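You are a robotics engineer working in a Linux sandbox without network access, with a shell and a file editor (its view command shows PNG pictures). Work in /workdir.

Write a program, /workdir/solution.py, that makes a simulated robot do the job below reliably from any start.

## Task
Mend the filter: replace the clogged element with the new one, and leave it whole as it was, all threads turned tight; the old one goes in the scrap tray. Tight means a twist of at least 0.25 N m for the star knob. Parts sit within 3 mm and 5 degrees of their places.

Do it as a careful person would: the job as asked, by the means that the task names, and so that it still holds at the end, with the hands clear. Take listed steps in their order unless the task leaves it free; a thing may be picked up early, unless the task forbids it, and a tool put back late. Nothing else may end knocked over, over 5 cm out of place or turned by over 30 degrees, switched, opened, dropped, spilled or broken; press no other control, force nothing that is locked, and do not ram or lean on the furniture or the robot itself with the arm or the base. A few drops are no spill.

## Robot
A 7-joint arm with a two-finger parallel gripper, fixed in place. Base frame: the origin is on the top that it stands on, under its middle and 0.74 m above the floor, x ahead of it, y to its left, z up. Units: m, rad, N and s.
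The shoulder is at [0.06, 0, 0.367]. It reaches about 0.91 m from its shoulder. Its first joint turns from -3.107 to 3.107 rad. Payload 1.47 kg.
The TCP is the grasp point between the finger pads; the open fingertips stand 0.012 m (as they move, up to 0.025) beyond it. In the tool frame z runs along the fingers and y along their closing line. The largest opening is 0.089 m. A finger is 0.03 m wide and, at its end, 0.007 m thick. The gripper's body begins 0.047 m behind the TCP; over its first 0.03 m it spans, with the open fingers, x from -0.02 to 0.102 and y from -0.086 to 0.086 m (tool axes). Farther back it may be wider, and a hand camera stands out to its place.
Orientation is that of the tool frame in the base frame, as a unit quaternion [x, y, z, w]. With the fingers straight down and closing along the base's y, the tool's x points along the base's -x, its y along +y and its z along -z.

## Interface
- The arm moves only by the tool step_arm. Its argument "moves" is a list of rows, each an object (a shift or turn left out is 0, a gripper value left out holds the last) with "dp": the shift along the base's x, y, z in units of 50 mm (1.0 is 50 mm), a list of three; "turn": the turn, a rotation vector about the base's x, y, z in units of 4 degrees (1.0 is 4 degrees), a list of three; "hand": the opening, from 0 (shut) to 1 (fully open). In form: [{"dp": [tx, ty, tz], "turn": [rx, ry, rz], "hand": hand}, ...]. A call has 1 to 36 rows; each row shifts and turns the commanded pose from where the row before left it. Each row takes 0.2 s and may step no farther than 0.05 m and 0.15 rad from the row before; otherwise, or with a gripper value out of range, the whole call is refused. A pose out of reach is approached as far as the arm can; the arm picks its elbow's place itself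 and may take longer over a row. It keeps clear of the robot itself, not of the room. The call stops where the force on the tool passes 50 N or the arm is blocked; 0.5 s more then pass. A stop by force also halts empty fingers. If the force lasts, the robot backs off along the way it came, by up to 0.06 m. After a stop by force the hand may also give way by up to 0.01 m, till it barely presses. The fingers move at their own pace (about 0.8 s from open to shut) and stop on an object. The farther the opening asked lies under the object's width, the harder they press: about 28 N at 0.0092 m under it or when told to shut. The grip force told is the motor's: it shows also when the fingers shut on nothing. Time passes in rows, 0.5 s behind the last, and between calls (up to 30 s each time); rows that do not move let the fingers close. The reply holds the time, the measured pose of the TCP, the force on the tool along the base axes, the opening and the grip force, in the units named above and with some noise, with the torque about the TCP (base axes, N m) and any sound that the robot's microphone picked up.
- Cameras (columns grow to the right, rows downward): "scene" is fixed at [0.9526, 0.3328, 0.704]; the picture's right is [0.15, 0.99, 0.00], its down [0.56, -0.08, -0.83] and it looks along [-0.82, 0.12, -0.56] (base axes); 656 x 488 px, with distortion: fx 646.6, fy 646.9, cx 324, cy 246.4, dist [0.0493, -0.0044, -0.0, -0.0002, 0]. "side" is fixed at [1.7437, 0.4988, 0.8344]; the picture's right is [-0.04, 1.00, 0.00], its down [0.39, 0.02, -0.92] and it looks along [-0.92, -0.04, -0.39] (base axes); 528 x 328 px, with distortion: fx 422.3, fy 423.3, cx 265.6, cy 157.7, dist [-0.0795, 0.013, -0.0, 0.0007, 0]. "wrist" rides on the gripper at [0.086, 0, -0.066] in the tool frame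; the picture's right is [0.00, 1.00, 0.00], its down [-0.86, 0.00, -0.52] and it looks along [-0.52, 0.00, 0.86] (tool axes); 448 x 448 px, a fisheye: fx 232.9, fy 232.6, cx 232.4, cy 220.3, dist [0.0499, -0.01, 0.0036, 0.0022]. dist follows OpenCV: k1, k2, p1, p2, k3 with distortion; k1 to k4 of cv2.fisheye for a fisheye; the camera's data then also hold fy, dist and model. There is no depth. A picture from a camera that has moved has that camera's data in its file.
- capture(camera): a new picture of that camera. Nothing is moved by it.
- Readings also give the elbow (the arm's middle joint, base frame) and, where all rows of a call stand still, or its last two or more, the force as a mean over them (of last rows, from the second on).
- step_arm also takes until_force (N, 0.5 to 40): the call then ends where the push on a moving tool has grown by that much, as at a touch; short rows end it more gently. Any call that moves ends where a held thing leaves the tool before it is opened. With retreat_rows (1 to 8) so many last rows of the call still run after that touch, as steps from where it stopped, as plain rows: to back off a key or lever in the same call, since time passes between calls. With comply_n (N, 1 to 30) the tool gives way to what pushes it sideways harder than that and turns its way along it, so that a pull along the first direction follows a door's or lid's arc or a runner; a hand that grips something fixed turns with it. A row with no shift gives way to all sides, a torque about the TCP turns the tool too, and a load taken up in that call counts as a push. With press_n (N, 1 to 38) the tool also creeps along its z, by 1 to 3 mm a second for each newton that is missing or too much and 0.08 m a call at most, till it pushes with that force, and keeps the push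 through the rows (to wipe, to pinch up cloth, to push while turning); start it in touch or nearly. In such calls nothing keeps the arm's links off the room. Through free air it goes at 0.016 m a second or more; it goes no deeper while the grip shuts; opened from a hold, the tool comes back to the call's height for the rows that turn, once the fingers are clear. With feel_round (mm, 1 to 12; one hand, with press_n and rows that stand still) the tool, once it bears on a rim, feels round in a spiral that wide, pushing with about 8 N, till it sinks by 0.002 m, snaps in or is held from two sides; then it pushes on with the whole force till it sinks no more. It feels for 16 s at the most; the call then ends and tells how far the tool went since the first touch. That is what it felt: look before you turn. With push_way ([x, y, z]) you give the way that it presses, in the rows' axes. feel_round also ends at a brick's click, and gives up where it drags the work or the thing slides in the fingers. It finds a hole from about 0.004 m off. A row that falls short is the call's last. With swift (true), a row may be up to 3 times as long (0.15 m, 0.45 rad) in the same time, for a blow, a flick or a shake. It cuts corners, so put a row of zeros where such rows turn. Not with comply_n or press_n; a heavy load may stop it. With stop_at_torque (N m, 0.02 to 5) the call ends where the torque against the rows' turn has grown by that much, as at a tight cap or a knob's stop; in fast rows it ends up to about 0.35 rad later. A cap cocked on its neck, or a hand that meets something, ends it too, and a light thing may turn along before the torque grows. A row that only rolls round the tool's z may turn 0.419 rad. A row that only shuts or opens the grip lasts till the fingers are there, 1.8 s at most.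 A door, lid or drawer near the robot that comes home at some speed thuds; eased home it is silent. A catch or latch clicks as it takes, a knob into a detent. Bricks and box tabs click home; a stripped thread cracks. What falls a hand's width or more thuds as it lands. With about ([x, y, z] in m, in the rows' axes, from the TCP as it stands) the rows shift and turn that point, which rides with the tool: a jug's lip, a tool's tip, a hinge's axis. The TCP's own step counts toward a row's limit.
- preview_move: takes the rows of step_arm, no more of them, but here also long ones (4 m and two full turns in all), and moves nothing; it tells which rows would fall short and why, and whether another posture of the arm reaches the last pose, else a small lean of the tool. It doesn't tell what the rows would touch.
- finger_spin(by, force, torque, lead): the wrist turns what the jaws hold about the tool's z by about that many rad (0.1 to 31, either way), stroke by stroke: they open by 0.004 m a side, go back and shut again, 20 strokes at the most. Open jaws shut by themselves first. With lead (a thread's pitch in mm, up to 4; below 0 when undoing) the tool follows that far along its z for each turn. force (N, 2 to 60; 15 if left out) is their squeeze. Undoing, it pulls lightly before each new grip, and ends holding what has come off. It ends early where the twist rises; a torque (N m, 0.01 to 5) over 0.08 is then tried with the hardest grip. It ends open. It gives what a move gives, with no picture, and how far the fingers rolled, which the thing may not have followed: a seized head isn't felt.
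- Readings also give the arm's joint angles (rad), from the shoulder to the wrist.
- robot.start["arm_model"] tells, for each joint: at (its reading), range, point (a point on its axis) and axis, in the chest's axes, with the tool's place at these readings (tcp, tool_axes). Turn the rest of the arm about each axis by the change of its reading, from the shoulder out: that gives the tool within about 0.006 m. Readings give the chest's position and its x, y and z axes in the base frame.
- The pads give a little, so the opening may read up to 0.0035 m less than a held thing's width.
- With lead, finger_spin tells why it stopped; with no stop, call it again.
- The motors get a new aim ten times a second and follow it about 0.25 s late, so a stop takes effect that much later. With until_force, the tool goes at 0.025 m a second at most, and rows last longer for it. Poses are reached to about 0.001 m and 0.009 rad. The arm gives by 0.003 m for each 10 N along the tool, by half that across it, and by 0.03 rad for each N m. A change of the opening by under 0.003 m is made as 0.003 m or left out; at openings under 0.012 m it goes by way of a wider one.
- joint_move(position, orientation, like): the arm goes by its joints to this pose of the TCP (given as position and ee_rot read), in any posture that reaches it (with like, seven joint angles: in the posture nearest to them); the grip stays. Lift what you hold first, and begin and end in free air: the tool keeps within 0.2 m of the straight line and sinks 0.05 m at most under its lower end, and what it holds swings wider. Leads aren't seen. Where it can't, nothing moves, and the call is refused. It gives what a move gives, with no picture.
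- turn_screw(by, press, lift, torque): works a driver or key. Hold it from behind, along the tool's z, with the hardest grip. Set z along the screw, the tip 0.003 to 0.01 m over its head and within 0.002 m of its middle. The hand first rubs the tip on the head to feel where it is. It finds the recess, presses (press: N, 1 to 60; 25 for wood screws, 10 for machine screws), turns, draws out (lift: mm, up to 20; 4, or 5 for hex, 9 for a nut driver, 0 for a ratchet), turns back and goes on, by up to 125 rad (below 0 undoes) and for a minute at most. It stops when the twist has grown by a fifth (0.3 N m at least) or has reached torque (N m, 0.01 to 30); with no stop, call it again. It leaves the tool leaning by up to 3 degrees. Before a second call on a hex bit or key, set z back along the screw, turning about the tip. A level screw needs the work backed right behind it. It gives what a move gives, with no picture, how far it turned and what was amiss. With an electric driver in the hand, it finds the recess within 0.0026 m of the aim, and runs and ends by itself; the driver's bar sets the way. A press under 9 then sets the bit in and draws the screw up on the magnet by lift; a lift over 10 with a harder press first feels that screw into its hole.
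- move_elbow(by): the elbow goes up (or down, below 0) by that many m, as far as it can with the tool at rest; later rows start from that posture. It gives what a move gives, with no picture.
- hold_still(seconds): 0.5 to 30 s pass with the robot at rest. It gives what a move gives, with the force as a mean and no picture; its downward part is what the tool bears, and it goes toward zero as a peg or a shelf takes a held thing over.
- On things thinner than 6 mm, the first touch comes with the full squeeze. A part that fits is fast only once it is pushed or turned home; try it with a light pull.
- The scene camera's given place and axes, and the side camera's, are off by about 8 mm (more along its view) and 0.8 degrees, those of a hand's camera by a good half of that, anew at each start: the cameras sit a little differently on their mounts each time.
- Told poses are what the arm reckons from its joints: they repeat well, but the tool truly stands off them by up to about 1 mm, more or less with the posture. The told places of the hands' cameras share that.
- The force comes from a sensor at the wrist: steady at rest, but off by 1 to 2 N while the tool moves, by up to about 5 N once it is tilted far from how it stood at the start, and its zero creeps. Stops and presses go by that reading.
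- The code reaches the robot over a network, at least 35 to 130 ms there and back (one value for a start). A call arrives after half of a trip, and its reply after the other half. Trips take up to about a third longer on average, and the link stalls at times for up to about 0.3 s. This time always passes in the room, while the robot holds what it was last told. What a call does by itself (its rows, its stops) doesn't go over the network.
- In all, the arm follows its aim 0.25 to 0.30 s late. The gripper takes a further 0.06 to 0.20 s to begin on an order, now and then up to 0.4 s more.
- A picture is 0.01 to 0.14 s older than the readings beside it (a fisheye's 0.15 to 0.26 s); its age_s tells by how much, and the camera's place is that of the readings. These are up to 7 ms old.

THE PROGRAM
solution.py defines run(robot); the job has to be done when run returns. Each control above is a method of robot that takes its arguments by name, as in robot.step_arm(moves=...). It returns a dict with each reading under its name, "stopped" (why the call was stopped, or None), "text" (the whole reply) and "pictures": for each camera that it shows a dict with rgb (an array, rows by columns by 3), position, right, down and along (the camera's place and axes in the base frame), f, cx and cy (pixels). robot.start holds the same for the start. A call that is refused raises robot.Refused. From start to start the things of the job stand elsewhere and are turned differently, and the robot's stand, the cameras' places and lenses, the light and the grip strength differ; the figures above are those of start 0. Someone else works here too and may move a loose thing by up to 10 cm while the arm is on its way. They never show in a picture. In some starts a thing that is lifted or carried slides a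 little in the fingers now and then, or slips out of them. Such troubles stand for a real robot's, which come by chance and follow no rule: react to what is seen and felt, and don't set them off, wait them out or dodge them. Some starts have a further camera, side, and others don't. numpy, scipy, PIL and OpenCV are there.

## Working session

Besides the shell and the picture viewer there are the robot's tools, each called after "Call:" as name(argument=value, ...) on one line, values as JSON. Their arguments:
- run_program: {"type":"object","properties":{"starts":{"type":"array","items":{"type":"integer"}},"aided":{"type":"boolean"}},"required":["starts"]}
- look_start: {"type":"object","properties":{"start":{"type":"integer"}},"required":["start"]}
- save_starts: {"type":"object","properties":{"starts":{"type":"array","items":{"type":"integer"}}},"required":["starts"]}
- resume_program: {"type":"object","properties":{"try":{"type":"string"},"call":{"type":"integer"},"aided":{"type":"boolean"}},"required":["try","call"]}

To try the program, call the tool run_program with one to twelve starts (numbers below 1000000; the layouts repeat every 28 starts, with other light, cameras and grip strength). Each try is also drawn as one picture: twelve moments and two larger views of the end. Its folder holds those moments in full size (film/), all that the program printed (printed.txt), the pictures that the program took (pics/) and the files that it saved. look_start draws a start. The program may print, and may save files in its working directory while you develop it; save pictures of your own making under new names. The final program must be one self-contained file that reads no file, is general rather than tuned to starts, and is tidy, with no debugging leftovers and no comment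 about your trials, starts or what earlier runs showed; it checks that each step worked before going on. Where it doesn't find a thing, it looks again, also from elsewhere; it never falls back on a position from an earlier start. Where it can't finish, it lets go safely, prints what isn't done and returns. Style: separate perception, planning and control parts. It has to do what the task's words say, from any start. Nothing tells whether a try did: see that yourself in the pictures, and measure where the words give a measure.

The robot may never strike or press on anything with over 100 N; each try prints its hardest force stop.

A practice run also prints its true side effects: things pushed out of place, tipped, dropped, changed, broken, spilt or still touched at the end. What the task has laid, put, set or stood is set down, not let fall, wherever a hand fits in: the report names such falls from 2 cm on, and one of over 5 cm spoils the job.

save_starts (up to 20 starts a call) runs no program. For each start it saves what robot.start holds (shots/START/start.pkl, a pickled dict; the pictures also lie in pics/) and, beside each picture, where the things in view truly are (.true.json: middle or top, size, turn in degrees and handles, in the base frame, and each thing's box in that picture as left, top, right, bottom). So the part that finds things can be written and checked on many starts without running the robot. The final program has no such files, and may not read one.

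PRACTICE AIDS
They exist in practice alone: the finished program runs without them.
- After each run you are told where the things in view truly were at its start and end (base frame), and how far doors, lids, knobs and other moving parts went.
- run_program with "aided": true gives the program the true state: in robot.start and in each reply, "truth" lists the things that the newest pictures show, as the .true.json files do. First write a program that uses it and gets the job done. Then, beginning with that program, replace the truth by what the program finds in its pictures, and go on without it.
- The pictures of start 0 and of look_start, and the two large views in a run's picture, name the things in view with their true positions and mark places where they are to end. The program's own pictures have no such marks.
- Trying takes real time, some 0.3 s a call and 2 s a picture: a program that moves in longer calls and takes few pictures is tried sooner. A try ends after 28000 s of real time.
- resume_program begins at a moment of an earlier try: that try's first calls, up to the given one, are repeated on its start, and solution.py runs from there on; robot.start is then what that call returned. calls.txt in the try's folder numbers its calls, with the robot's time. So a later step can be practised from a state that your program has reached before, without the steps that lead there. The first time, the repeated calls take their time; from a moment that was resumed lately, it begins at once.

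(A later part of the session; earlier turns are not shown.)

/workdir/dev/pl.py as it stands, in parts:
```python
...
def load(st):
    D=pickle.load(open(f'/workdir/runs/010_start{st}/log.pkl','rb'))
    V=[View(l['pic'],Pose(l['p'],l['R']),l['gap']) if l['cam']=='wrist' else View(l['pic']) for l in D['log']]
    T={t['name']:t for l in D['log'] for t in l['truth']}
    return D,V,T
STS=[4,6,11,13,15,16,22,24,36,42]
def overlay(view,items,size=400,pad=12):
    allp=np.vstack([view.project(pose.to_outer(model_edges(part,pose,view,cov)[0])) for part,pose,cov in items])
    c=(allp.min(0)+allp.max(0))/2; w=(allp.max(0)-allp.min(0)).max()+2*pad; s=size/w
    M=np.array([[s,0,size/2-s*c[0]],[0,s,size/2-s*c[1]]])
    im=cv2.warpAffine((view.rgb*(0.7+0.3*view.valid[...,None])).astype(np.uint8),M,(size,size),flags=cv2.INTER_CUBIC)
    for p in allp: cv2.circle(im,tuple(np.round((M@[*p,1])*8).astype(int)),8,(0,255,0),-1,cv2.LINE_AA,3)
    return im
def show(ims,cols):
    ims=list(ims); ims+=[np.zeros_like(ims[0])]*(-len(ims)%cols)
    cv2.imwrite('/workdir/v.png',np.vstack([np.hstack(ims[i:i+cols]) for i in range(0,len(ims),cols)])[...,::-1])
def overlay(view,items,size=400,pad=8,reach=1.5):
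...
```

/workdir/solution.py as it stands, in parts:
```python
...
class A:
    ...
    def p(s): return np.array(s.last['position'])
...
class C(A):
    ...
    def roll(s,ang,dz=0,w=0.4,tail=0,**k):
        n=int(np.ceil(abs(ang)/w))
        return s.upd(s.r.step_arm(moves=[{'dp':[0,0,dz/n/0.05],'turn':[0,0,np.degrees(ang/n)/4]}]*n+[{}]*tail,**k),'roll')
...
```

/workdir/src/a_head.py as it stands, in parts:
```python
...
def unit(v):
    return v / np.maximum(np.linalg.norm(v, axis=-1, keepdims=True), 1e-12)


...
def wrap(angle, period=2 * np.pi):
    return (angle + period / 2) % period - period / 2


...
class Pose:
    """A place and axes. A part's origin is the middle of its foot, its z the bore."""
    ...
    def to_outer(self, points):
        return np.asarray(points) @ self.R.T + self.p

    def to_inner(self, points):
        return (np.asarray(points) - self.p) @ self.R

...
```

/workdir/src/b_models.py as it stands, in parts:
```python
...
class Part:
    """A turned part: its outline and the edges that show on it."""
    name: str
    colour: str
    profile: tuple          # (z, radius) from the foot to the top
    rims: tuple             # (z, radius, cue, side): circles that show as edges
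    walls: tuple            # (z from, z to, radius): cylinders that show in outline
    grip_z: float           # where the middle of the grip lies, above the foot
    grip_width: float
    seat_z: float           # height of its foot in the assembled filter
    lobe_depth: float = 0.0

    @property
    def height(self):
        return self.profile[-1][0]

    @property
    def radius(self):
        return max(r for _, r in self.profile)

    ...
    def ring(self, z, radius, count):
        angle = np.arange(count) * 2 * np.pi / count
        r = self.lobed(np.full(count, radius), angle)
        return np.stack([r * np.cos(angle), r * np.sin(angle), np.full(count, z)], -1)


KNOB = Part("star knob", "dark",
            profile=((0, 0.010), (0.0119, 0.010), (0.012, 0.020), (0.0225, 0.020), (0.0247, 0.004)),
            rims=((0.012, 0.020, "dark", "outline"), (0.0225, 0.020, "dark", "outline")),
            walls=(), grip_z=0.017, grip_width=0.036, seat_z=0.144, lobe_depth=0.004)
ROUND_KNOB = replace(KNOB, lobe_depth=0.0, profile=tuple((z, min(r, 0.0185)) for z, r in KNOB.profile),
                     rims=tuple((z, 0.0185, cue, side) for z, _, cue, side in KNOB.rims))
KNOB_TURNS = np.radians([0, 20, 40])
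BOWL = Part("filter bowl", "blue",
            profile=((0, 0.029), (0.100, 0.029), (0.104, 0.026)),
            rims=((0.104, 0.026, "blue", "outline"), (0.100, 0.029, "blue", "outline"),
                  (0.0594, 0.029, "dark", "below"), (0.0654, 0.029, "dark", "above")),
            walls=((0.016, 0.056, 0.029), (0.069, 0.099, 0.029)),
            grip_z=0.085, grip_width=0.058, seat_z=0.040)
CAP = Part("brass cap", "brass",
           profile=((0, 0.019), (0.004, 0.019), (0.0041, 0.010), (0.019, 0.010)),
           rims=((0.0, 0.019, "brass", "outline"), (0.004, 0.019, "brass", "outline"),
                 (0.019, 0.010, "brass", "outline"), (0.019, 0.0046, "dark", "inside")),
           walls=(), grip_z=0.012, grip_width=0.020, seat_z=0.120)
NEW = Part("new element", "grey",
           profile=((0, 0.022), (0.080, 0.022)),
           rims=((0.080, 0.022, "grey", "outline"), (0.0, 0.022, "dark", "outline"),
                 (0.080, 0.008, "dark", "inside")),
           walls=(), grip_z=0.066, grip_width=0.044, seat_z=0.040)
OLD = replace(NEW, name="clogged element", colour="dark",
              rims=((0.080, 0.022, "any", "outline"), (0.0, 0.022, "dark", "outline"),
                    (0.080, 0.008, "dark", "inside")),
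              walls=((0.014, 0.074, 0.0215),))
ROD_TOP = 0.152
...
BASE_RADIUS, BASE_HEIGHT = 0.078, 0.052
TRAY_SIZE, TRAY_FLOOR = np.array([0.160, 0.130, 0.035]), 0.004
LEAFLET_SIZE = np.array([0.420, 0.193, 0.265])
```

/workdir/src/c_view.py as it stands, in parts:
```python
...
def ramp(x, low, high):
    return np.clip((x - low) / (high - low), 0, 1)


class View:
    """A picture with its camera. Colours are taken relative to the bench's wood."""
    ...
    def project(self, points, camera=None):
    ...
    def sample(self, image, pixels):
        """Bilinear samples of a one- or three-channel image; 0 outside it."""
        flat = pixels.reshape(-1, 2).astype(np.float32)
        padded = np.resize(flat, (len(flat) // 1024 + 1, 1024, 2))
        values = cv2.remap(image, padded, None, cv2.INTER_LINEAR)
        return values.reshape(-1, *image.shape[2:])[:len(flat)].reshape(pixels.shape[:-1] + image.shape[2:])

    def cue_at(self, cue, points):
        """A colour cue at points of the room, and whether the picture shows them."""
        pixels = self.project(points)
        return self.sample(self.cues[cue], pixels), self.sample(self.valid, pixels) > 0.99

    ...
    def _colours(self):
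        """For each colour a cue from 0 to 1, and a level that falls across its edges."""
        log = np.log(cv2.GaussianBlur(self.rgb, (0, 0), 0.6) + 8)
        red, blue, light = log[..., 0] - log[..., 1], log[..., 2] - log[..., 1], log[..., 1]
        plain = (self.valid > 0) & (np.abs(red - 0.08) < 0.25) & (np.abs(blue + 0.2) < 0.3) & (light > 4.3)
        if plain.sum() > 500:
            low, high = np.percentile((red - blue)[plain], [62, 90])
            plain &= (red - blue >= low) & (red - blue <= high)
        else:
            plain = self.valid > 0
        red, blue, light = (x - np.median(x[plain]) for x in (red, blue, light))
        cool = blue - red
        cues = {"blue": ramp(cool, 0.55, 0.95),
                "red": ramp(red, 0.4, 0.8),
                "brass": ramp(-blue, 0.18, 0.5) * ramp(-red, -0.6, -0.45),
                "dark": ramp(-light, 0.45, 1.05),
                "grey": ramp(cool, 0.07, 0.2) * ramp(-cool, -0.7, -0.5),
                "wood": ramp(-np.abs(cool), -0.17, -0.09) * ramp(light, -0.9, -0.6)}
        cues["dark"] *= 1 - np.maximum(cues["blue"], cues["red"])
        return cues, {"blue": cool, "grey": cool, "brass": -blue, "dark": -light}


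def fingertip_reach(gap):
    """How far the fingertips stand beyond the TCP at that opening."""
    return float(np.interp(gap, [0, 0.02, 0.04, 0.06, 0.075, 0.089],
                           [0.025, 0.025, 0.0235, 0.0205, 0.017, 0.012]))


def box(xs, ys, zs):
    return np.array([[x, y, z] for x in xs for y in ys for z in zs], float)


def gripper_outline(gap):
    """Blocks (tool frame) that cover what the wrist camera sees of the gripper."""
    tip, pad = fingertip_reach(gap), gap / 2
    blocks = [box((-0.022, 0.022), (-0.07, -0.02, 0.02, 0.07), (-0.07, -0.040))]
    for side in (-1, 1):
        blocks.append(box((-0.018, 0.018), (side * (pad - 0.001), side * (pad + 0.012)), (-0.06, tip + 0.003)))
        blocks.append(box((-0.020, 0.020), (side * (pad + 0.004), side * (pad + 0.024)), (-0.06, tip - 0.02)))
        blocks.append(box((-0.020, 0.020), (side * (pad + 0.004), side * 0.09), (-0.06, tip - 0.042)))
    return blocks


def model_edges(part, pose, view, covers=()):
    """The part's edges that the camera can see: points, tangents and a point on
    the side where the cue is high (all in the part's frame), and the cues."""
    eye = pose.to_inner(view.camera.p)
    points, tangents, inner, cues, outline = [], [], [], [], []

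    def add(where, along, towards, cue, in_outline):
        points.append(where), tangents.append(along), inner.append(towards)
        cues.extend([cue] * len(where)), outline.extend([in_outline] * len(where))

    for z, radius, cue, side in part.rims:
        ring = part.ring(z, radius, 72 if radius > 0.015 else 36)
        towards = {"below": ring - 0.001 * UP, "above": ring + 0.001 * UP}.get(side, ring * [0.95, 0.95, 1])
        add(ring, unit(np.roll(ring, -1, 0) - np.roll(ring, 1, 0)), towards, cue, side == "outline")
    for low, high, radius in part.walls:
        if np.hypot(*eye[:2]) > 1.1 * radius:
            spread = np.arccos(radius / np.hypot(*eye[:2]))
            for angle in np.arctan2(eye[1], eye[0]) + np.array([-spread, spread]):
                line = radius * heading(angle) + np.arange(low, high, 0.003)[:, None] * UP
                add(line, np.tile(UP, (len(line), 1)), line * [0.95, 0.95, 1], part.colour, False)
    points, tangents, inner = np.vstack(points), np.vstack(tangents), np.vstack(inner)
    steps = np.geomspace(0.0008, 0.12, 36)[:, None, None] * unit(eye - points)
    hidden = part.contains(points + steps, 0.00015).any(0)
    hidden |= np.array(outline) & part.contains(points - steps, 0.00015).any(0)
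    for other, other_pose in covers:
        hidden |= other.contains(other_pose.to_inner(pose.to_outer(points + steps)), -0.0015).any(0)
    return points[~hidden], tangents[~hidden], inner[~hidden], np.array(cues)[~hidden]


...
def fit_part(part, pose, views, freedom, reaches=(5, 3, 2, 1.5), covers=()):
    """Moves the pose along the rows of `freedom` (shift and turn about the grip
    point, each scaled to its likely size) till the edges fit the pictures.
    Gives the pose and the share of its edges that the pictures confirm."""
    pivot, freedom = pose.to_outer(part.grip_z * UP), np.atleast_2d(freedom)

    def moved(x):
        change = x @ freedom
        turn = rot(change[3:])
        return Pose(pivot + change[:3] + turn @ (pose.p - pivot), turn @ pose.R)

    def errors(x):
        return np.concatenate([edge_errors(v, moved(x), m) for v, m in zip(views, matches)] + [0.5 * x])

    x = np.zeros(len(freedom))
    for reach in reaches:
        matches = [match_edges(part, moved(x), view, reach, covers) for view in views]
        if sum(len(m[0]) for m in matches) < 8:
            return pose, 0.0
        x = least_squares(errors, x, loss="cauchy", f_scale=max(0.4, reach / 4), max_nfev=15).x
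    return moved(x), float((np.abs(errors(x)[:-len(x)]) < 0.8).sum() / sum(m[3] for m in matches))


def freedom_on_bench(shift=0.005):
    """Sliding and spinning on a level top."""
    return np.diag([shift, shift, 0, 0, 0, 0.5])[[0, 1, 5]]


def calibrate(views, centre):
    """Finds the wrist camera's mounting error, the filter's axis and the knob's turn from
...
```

```bash
cd /workdir
python3 - <<'E'
s=open('/workdir/src/b_models.py').read()
s=s.replace("grip_z: float           # where the middle of the grip lies, above the foot","grip_z: float           # the TCP's height above its foot in a grip from above")
s=s.replace("grip_z=0.017","grip_z=0.029").replace("grip_z=0.085","grip_z=0.086").replace("grip_z=0.012","grip_z=0.031").replace("grip_z=0.066","grip_z=0.072")
s=s.replace('''        return np.stack([r * np.cos(angle), r * np.sin(angle), np.full(count, z)], -1)
''','''        return np.stack([r * np.cos(angle), r * np.sin(angle), np.full(count, z)], -1)

    def hull(self):
        return np.vstack([self.ring(z, radius, 12) for z, radius in self.profile])

    def resting(self, tilt, turn=0.0):
        """Its pose on the bench, with its middle over the origin and its top leaning towards `turn`."""
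        R = rot(turn * UP) @ rot([0, tilt, 0]) @ rot(np.pi / 6 * UP)
        return Pose(at(-R[:, 2] * self.height / 2, -(self.hull() @ R.T)[:, 2].min()), R)
''')
s=s.replace("    lobe_depth: float = 0.0\n","    rests: tuple            # tilts in which it can lie when it has fallen\n    lobe_depth: float = 0.0\n")
s=s.replace("seat_z=0.144, lobe_depth","seat_z=0.144,\n            rests=(1.01, np.pi / 2, np.pi), lobe_depth").replace("grip_width=0.058, seat_z=0.040","grip_width=0.058, seat_z=0.040, rests=(np.pi / 2, np.pi)")
s=s.replace("seat_z=0.120","seat_z=0.120, rests=(2.11, np.pi)").replace("grip_width=0.044, seat_z=0.040","grip_width=0.044, seat_z=0.040, rests=(np.pi / 2,)")
s=s.replace("(0.0225, 0.020)","(0.0228, 0.0202)").replace('(0.0225, 0.020, "dark"','(0.0228, 0.0202, "dark"').replace("(0.100, 0.029","(0.0995, 0.029")
s+='''
def box(xs, ys, zs):
    return np.array([[x, y, z] for x in xs for y in ys for z in zs], float)


def fingertip_reach(gap):
    """How far the fingertips stand beyond the TCP at that opening."""
    return float(np.interp(gap, [0, 0.02, 0.04, 0.06, 0.075, 0.089],
                           [0.025, 0.025, 0.0235, 0.0205, 0.017, 0.012]))


def gripper_outline(gap):
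    """Blocks (tool frame) that cover what the wrist camera sees of the gripper."""
    tip, pad = fingertip_reach(gap), gap / 2
    blocks = [box((-0.022, 0.022), (-0.07, -0.02, 0.02, 0.07), (-0.07, -0.040))]
    for side in (-1, 1):
        blocks.append(box((-0.018, 0.018), (side * (pad - 0.001), side * (pad + 0.012)), (-0.06, tip + 0.003)))
        blocks.append(box((-0.020, 0.020), (side * (pad + 0.004), side * (pad + 0.024)), (-0.06, tip - 0.02)))
        blocks.append(box((-0.020, 0.020), (side * (pad + 0.004), side * 0.09), (-0.06, tip - 0.042)))
    return blocks


def gripper_points(gap):
    """Points (tool frame) on the fingers, body, camera and wrist."""
    tip, pad, span = fingertip_reach(gap), gap / 2, np.linspace
    points = [box((-0.02, 0, 0.02), span(-0.05, 0.05, 5), (-0.047,)),
              box((-0.04, 0.04), span(-0.05, 0.05, 5), (-0.085, -0.12, -0.16, -0.21, -0.26)),
              box((-0.066,), (-0.025, 0, 0.025), (-0.085, -0.11, -0.14)),
              box((0.07, 0.087, 0.104), (-0.02, 0, 0.02), (-0.05, -0.075, -0.1))]
    for side in (-1, 1):
        points += [box((-0.015, 0, 0.015), (side * pad, side * (pad + 0.008)), (tip, tip - 0.015)),
                   box((-0.016, 0.016), (side * (pad + 0.018),), (tip - 0.03,)),
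                   box((-0.018, 0.018), (side * (pad + 0.025), side * (pad + 0.042)), (tip - 0.058, tip - 0.09))]
    return np.vstack(points)

'''
open('/workdir/src/b_models.py','w').write(s)
s=open('/workdir/src/c_view.py').read()
i=s.index('def fingertip_reach'); j=s.index('def model_edges')
s=s[:i]+s[j:]
s=s.replace("pose.to_outer(part.grip_z * UP)","pose.to_outer(min(part.grip_z, 0.8 * part.height) * UP)")
s=s.replace('''        cues["dark"] *= 1 - np.maximum(cues["blue"], cues["red"])
''','''        cues["dark"] *= 1 - np.maximum(cues["blue"], cues["red"])
        cues["paper"] = cues["grey"] * ramp(light, -0.5, -0.2)
''').replace('ramp(cool, 0.55, 0.95)','ramp(cool, 0.5, 0.8)')
open('/workdir/src/c_view.py','w').write(s)
E
cat > src/d_find.py <<'E'

def grid(centre, half, step):
    """Points on the bench's plane, in a square round the centre."""
    line = np.arange(-half, half + step / 2, step)
    return at(centre, 0) + np.stack(np.meshgrid(line, line, [0.0], indexing="ij"), -1)[:, :, 0]


def outline_score(view, hull, places, cue):
    """How well the cue fills the hull's outline and ends at it, for the hull shifted
    to each place. Also gives the share of the outline that is in the picture."""
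    pixels = view.project(places[:, None] + hull)
    angles = np.arange(10) * np.pi / 5
    ways = np.stack([np.cos(angles), np.sin(angles)], -1)
    rim = np.take_along_axis(pixels, (pixels @ ways.T).argmax(1)[..., None], 1)
    rim = np.concatenate([rim, (rim + np.roll(rim, -1, 1)) / 2], 1)
    ways = np.vstack([ways, unit(ways + np.roll(ways, -1, 0))])
    middle = rim.mean(1, keepdims=True)
    size = np.linalg.norm(rim - middle, axis=-1).min(1)[:, None, None]
    inside = np.concatenate([middle + share * (rim - middle) for share in (0.35, 0.8)], 1)
    outside = rim + ways * (1.5 + 0.15 * size)

    def mean(samples):
        shown = view.sample(view.valid, samples)
        return (view.sample(view.cues[cue], samples) * shown).sum(1) / (shown.sum(1) + 1), shown.mean(1)

    (filled, shown), (spilt, _) = mean(inside), mean(outside)
    return filled - 0.8 * spilt, shown


def bore_score(view, part, places):
    """How much each place looks like a standing element: a dark bore in a lighter, even ring."""
    top = places[:, None] + part.height * UP
    bore = view.project(top + part.ring(0, 0.004, 5))
    ring = view.project(top + part.ring(0, 0.015, 10))
    around = view.sample(view.levels["dark"], ring)
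    contrast = view.sample(view.levels["dark"], bore).mean(1) - around.max(1)
    coloured = sum(view.sample(view.cues[cue], ring).mean(1) for cue in ("blue", "red", "brass"))
    return ramp(contrast, 0, 1.0) * (1 - coloured), view.sample(view.valid, ring).min(1)


def best_places(views, places, look_at, scorer, hidden=None, count=4, apart=0.02):
    """The best-scoring places, as (score, place). A view counts only where it
    shows the point `look_at` above the place."""
    total, weight = np.zeros(len(places)), np.zeros(len(places))
    for view in views:
        score, shown = scorer(view, places)
        shown = shown * (shown > 0.4)
        if hidden is not None:
            shown = shown * ~hidden(places + look_at, view.camera.p)
        total, weight = total + score * shown, weight + shown
    scores, found = total / (weight + 0.3), []
    while len(found) < count and len(scores) and scores.max() > 0.12:
        best = scores.argmax()
        found.append((float(scores[best]), places[best]))
        scores = np.where(np.linalg.norm(places - places[best], axis=1) < apart, -1, scores)
    return found


def showing(views, places, offsets, cue):
    """The places at which some view shows the cue at most of the offsets."""
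    places = places.reshape(-1, 3)
    return places[np.max([view.cue_at(cue, places[:, None] + offsets)[0].mean(1) for view in views], 0) > 0.4]


def find_filter(views, centre=(0, 0), half=0.9):
    """Likely places of the closed filter, best first: a blue bowl under a dark knob."""
    bowl = BOWL.hull() * [1, 1, 0.88] + (BOWL.seat_z + 0.012) * UP
    knob = KNOB.ring(KNOB.seat_z + 0.018, 0.008, 6)

    def scorer(view, places):
        score, shown = outline_score(view, bowl, places, "blue")
        return score + 0.3 * view.cue_at("dark", places[:, None] + knob)[0].mean(1), shown

    places = showing(views, grid(centre, half, 0.005), BOWL.ring(0.135, 0.027, 6), "blue")
    return [place for _, place in best_places(views, places, 0.1 * UP, scorer, count=3, apart=0.05)]


def find_tray(views, centre, half):
    """The red tray's pose, or None."""
    hull = box(*[(-size / 2, size / 2) for size in TRAY_SIZE[:2]], (0, TRAY_SIZE[2]))
    places = showing(views, grid(centre, half, 0.006), CAP.ring(0.02, 0.04, 6), "red")
    found = []
    for R in (rot(turn * UP) for turn in np.arange(12) * np.pi / 12):
        def scorer(view, places):
            return outline_score(view, hull @ R.T, places, "red")
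        found += [(score, Pose(place, R)) for score, place in best_places(views, places, 0.02 * UP, scorer, count=1)]
    score, pose = max(found, key=lambda item: item[0], default=(0, None))
    return pose if score > 0.4 else None


class BenchMap:
    """The bench top seen from above: where its wood is bare, and where paper shows."""
    STEP, HALF = 0.005, 0.6

    def __init__(self, views, centre):
        self.points = grid(centre, self.HALF, self.STEP)
        wood, shown = map(np.array, zip(*(view.cue_at("wood", self.points) for view in views)))
        paper = np.array([view.cue_at("paper", self.points)[0] for view in views])
        self.seen = shown.any(0)
        self.wood = cv2.medianBlur((wood * shown).max(0), 3)
        self.paper = (paper * shown).sum(0) / np.maximum(shown.sum(0), 1) * (1 - self.wood)
        self.room = ndimage.distance_transform_edt(np.pad(self.wood > 0.5, 1))[1:-1, 1:-1] * self.STEP

    def leaflet(self):
        """The pose of the middle of the leaflet's front edge (its y runs to the back), or None."""
        half = LEAFLET_SIZE[0] / 2
        offsets, best = grid((0, 0), half + 0.04, self.STEP), (0.12, None)
        wood = np.where(self.seen, self.wood, 0.5).astype(np.float32)
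        paper = np.where(self.seen, self.paper, 0.3).astype(np.float32)

        def mean(image, mask):
            return np.maximum(cv2.filter2D(image, -1, (mask / mask.sum()).astype(np.float32)), 0)

        for R in (rot(turn * UP) for turn in np.radians(np.arange(0, 360, 3))):
            x, y, _ = np.moveaxis(offsets @ R, -1, 0)
            across, front = np.abs(x) < half, (y > -0.015) & (y < 0.02)
            score = mean(wood, across & (y < 0) & (y > -0.02)) * mean(paper, across & (y > 0) & (y < 0.025))
            score *= mean(1 - wood, across & (y > 0) & (y < 0.12))
            for side in (-1, 1):
                score *= np.sqrt(mean(wood, (side * x > half + 0.003) & (side * x < half + 0.025) & front))
            score *= (self.points - self.points.mean((0, 1))) @ R[:, 1] > 0
            if score.max() > best[0]:
                best = (score.max(), Pose(self.points[np.unravel_index(score.argmax(), score.shape)], R))
        return best[1]


def fit_standing(part, place, views, covers=()):
    """Fits a part that stands upright near that place. Gives its pose and the share confirmed."""
    turns = KNOB_TURNS if part.lobe_depth else (0.0,)
    fits = [fit_part(part, Pose(place, rot(turn * UP)), views, freedom_on_bench(), (7, 4, 2, 1.5), covers)
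            for turn in turns]
    return max(fits, key=lambda fit: fit[1])


def find_standing(part, views, centre, half, hidden, floor=0.0):
    """The pose of the part where it stands upright in that square, or None."""
    if part in (NEW, OLD):
        places = showing(views, grid(centre, half, 0.002) + floor * UP, [part.height * UP], "dark")

        def scorer(view, places):
            return bore_score(view, part, places)
    else:
        places = showing(views, grid(centre, half, 0.003) + floor * UP,
                         part.ring(0.8 * part.height, 0.4 * part.radius, 5), part.colour)

        def scorer(view, places):
            return outline_score(view, part.hull(), places, part.colour)
    close = [view for view in views if view.fisheye]
    fits = [fit_standing(part, place, close) for _, place in best_places(views, places, part.height * UP, scorer, hidden)]
    pose, share = max(fits, key=lambda fit: fit[1], default=(None, 0))
    return pose if share > 0.55 else None

E
cat > src/e_plan.py <<'E'

# ---------------------------------------------------------------------------
# Planning
# ---------------------------------------------------------------------------

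SHOULDER = np.array([0.06, 0.0, 0.367])
FULL_GAP = 0.0888


def box_distance(points, low, high):
    beyond = np.maximum(np.asarray(low) - points, points - np.asarray(high))
    return np.linalg.norm(np.maximum(beyond, 0), axis=-1) + np.minimum(beyond.max(-1), 0)


def cylinder_distance(points, radius, height):
    flat = np.stack([np.hypot(points[..., 0], points[..., 1]), points[..., 2]], -1)
    return box_distance(flat, (-radius, 0), (radius, height))


class Bench:
    """What is known of the things on the bench."""

    def __init__(self, axis, chart, leaflet):
        self.axis, self.chart, self.leaflet = axis, chart, leaflet
        self.tray = None
        self.parts = {}

    def fixed_distance(self, points):
        """The distance from each point to the filter's base and rod, the robot's stand and the leaflet."""
        local = points - self.axis
        distances = [cylinder_distance(local, BASE_RADIUS, 0.012), cylinder_distance(local, 0.04, BASE_HEIGHT),
                     cylinder_distance(local, 0.07, 0.04), cylinder_distance(local, 0.004, ROD_TOP),
                     box_distance(points, (-0.25, -0.19, 0), (0.17, 0.19, 0.105))]
        if self.leaflet is not None:
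            local, (width, depth, height) = self.leaflet.to_inner(points), LEAFLET_SIZE
            face = local @ [0, -0.89, 0.455]
            distances.append(np.maximum(box_distance(local, (-width / 2, 0, 0), (width / 2, depth, height)), face))
        return np.min(distances, 0)

    def distance(self, points, ignore=()):
        """The distance from each point to the nearest thing."""
        distances = [self.fixed_distance(points)]
        if self.tray is not None:
            half = TRAY_SIZE * [0.5, 0.5, 1]
            local = self.tray.to_inner(points)
            hollow = box_distance(local, -half * [1, 1, 0] + 0.004, half + [-0.004, -0.004, 1])
            distances.append(np.maximum(box_distance(local, -half * [1, 1, 0], half), -hollow))
        distances += [cylinder_distance(pose.to_inner(points), part.radius, part.height)
                      for part, pose in self.parts.items() if part not in ignore]
        return np.min(distances, 0)

    def hidden(self, points, eye):
        """Which points lie in or behind the fixed things, seen from the eye."""
        steps = np.linspace(0, 0.4, 40)[:, None, None] * unit(eye - points)
        return (self.fixed_distance(points + steps) < 0).any(0)

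E
cat > dev/t6.py <<'E'
exec(open('/workdir/dev/pl.py').read())
for i in range(28):
    s=pickle.load(open(f'shots/{i}/start.pkl','rb')); T={t['name']:t for f in glob.glob(f'shots/{i}/pics/*.true.json') for t in json.load(open(f))['things']}
    t=time.time(); c=find_filter([View(s['pictures']['scene'])]); print(i,[int(np.linalg.norm(p[:2]-T['filter bowl']['centre'][:2])*1e3) for p in c][:2],end='; ')
print('%.1fs'%(time.time()-t)); ims=[]
for st in STS:
    D,V,T=load(st); W=[v for v in V if v.fisheye]; c=np.array(T['filter bowl']['centre'][:2]); t=time.time()
    c0=find_filter(V[:4],c+[0.02,0.02],0.1)[0]
    e,kp,q=calibrate(W,c0); t1=time.time()
    ch=BenchMap(V[:5],kp.p); lf=ch.leaflet(); t2=time.time(); b=Bench(at(kp.p,0),ch,lf); tray=find_tray(V[:5],kp.p,0.5); t3=time.time()
    el=find_standing(NEW,V[:5],kp.p,0.45,b.hidden); L=T['coolant filter leaflet']
    print(st,(c0[:2]-c)*1e3,'%.2f'%q,'leaf',None if lf is None else ((lf.to_outer([0,0.0965,0])[:2]-L['centre'][:2])*1e3,round(np.degrees(wrap(lf.yaw-np.radians(L['yaw']))))),'tray',(tray.p[:2]-T['scrap tray'].get('centre',T['scrap tray'].get('top'))[:2])*1e3,round(np.degrees(wrap(tray.yaw-np.radians(T['scrap tray']['yaw']),np.pi))),'el',None if el is None else (el.p[:2]-T['new element']['centre'][:2])*1e3,np.diff([t,t1,t2,t3,time.time()]))
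    ims.append((np.stack([ch.wood,ch.paper,(b.distance(ch.points+0.005*UP)<0.003)*1.],-1)*255).astype(np.uint8))
show(ims,5)
E
python3 dev/t6.py
```

```text
0 [14, 66]; 1 [5, 55]; 2 [19, 74]; 3 [20, 55]; 4 [11, 51]; 5 [9]; 6 [4, 61]; 7 [10, 58]; 8 [5, 55]; 9 [20, 32]; 10 [19]; 11 [31, 89]; 12 [15]; 13 [29, 1018]; 14 [25, 70]; 15 [14, 301]; 16 [14]; 17 [18, 233]; 18 [6, 44]; 19 [20, 47]; 20 [11, 49]; 21 [4]; 22 [34]; 23 [14, 62]; 24 [8, 49]; 25 [11, 49]; 26 [10, 52]; 27 [24, 37]; 0.1s
4 [ 5. -5.] 0.70 leaf (array([-687.03,  -25.98]), -175) tray [8.47 5.02] 0 el [ 0.02 -0.98] [1.45 1.88 0.26 5.55]
6 [-5. -5.] 0.78 leaf (array([ 736.53, -350.13]), -177) tray [-8.04 -4.42] 0 el [-1.42 -0.29] [1.44 1.89 0.2  7.82]
11 [5. 0.] 0.68 leaf (array([-687.96,   10.41]), 178) tray [ 2.54 12.41] 0 el [ 0.83 -0.2 ] [1.6  1.98 0.22 8.77]
13 [5. 0.] 0.73 leaf (array([-496.39,  493.43]), -173) tray [-3.16 -4.8 ] 0 el [1.66 0.68] [1.56 1.99 0.25 6.9 ]
15 [5. 5.] 0.77 leaf (array([-782.25, -307.44]), 168) tray [ 1.25 12.56] 0 el [-1.81  0.09] [1.5  2.04 0.24 6.6 ]
16 [ 0. -5.] 0.75 leaf (array([313.04, 644.66]), 175) tray [ 1.33 -0.91] 0 el [1.06 0.1 ] [1.49 1.92 0.22 8.53]
22 [5. 0.] 0.73 leaf (array([-796.5,  273.2]), -169) tray [3.  0.2] 0 el [ 2.36 -0.19] [1.43 1.95 0.23 7.34]
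24 [0. 5.] 0.70 leaf (array([-408.1 , -641.06]), 169) tray [-9.86  2.17] 0 el [2.24 0.76] [1.65 2.   0.23 7.56]
36 [-5.  0.] 0.77 leaf (array([ 783.02, -226.98]), 169) tray [-5.55 -4.26] 0 el [1.48 0.1 ] [1.46 1.98 0.24 8.01]
42 [ -5. -10.] 0.75 leaf (array([816.92, 337.39]), 175) tray [ 6.42 -9.61] 0 el [ 0.93 -0.16] [1.5  1.99 0.25 6.13]
```

View /workdir/v.png

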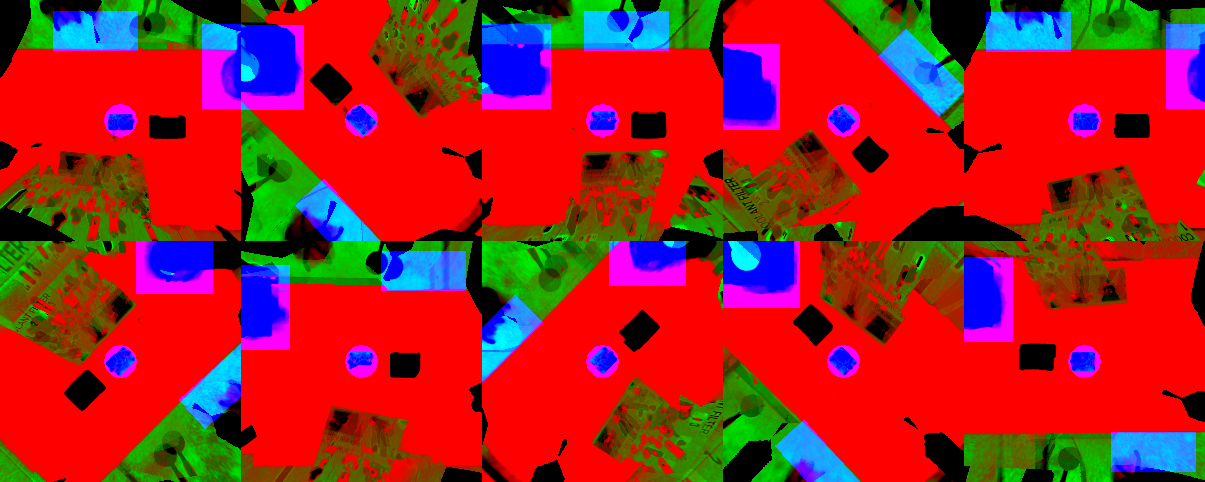

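```bash
cd /workdir; cat > dev/t7.py <<'E'
exec(open('/workdir/dev/pl.py').read())
for st in STS:
    D,V,T=load(st); L=T['coolant filter leaflet']; R=rot(UP*np.radians(L['yaw'])); lf=Pose(at(L['centre'],0)-R[:,1]*0.0965,R)
    face=lf.to_outer([[x,z/1.96+0.005,z] for x in np.linspace(-.19,.19,30) for z in np.linspace(0.01,0.1,10)])
    wood=lf.to_outer([[x,y,0] for x in np.linspace(-.19,.19,30) for y in (-0.01,-0.02,-0.03)])
    o=[]
    for v in (V[0],V[2],V[4]):
        for P in (face,wood):
            px=v.project(P); ok=v.sample(v.valid,px)>0.99; c=v.sample(v.levels['blue'],px)[ok]; l=-v.sample(v.levels['dark'],px)[ok]
            o.append('%5.2f/%5.2f L%5.2f'%(*np.percentile(c,[30,60]),np.percentile(l,70)) if ok.sum()>20 else ' '*18)
    print(st,' | '.join(o))
E
python3 dev/t7.py
```

```text
4  0.15/ 0.17 L 0.07 | -0.01/ 0.01 L-0.01 |  0.14/ 0.15 L 0.08 | -0.01/ 0.01 L 0.05 |  0.14/ 0.15 L-0.02 | -0.01/ 0.00 L-0.01
6  0.14/ 0.17 L 0.02 | -0.02/-0.01 L-0.11 |  0.14/ 0.15 L 0.06 | -0.02/-0.00 L-0.10 |  0.14/ 0.16 L 0.05 | -0.03/-0.02 L-0.12
11  0.14/ 0.15 L 0.07 | -0.04/-0.02 L-0.11 |  0.14/ 0.15 L 0.15 | -0.04/-0.02 L-0.08 |  0.15/ 0.16 L 0.03 | -0.05/-0.03 L-0.15
13  0.14/ 0.16 L 0.07 | -0.02/-0.01 L-0.07 |  0.14/ 0.16 L 0.06 | -0.02/-0.01 L-0.06 |  0.13/ 0.14 L 0.00 | -0.04/-0.03 L-0.17
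15  0.14/ 0.17 L 0.02 | -0.01/ 0.00 L-0.14 |  0.14/ 0.15 L 0.06 | -0.02/-0.01 L-0.15 |  0.14/ 0.14 L-0.06 | -0.02/-0.01 L-0.06
16  0.14/ 0.15 L 0.06 | -0.03/-0.01 L-0.10 |  0.15/ 0.17 L 0.06 | -0.03/-0.02 L-0.08 |  0.16/ 0.19 L 0.04 | -0.02/-0.01 L-0.16
22  0.14/ 0.15 L 0.02 | -0.02/-0.02 L-0.15 |  0.13/ 0.15 L 0.08 | -0.02/-0.01 L-0.05 |  0.14/ 0.15 L 0.07 |  0.10/ 0.13 L-0.08
24  0.15/ 0.17 L 0.19 |  0.01/ 0.01 L 0.07 |  0.16/ 0.16 L 0.15 |  0.02/ 0.02 L 0.05 |  0.15/ 0.16 L 0.11 | -0.01/-0.00 L-0.04
36  0.13/ 0.16 L-0.08 | -0.03/-0.01 L-0.17 |  0.13/ 0.15 L-0.10 | -0.03/-0.01 L-0.16 |  0.14/ 0.16 L-0.11 | -0.03/-0.01 L-0.20
42  0.13/ 0.14 L 0.01 | -0.02/-0.01 L-0.09 |  0.13/ 0.15 L 0.12 | -0.03/-0.02 L-0.10 |  0.13/ 0.17 L 0.04 | -0.03/-0.02 L-0.16
```

```bash
cd /workdir; python3 - <<'E'
s=open('/workdir/src/c_view.py').read()
s=s.replace('"grey": ramp(cool, 0.07, 0.2)','"grey": ramp(cool, 0.05, 0.12)').replace('ramp(-np.abs(cool), -0.17, -0.09)','ramp(-cool, -0.1, -0.05) * ramp(cool, -0.18, -0.1)')
open('/workdir/src/c_view.py','w').write(s)
s=open('/workdir/src/d_find.py').read()
s=s.replace('''            shown = shown * ~hidden(places + look_at, view.camera.p)
''','''            likely = score > 0.1
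            shown[likely] *= ~hidden(places[likely] + look_at, view.camera.p)
''')
s=s.replace('''            score *= (self.points - self.points.mean((0, 1))) @ R[:, 1] > 0
''','''            score *= (self.points - self.points.mean((0, 1))) @ R[:, 1] > 0  # it faces the filter
''').replace("score *= np.sqrt(mean(wood, (side * x > half + 0.003) & (side * x < half + 0.025) & front))","score *= mean(wood, (side * x > half + 0.008) & (side * x < half + 0.04) & front)")
s=s.replace("front = np.abs(x) < half, (y > -0.015) & (y < 0.02)","front = np.abs(x) < half, (y > 0.002) & (y < 0.03)").replace("(0.12, None)","(0.05, None)")
s=s.replace("wood = np.where(self.seen, self.wood, 0.5)","wood = np.where(self.seen, self.wood, 0.2)")
open('/workdir/src/d_find.py','w').write(s)
E
sed -i 's/^for i in range(28)/for i in range(1)/' dev/t6.py; python3 dev/t6.py
```

```text
0 [14, 66]; 0.1s
4 [ 5. -5.] 0.70 leaf (array([25.44, -1.07]), -1) tray [8.47 5.02] 0 el [ 0.02 -0.98] [1.48 2.02 0.27 0.78]
6 [-5. -5.] 0.78 leaf (array([-8.77, -3.43]), 0) tray [-8.04 -4.42] 0 el [-1.42 -0.29] [1.43 1.99 0.23 0.85]
11 [5. 0.] 0.68 leaf (array([5.04, 5.41]), -2) tray [ 2.54 12.41] 0 el [ 0.83 -0.2 ] [1.56 1.99 0.22 0.93]
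13 [5. 0.] 0.73 leaf (array([-2.43, -9.8 ]), 1) tray [-3.16 -4.8 ] 0 el [1.66 0.68] [1.57 2.08 0.27 0.85]
15 [5. 5.] 0.77 leaf (array([13.65, 12.62]), 0) tray [ 1.25 12.56] 0 el [-1.81  0.1 ] [1.57 2.12 0.25 0.81]
16 [ 0. -5.] 0.75 leaf (array([3.09, 1.85]), -2) tray [ 1.33 -0.91] 0 el [1.06 0.1 ] [1.54 2.06 0.22 0.84]
22 [5. 0.] 0.73 leaf (array([  4.39, -11.86]), -1) tray [3.  0.2] 0 el [ 2.36 -0.19] [1.53 2.09 0.25 0.81]
24 [0. 5.] 0.70 leaf (array([-2.3,  8.1]), 1) tray [-9.86  2.17] 0 el [2.24 0.76] [1.67 2.06 0.25 0.83]
36 [-5.  0.] 0.77 leaf (array([-6.55, -4.53]), -2) tray [-5.55 -4.26] 0 el [1.48 0.1 ] [1.44 2.05 0.24 1.01]
42 [ -5. -10.] 0.75 leaf (array([-0.55, -7.69]), 1) tray [ 6.42 -9.61] 0 el [ 0.93 -0.16] [1.5  2.03 0.25 0.77]
```

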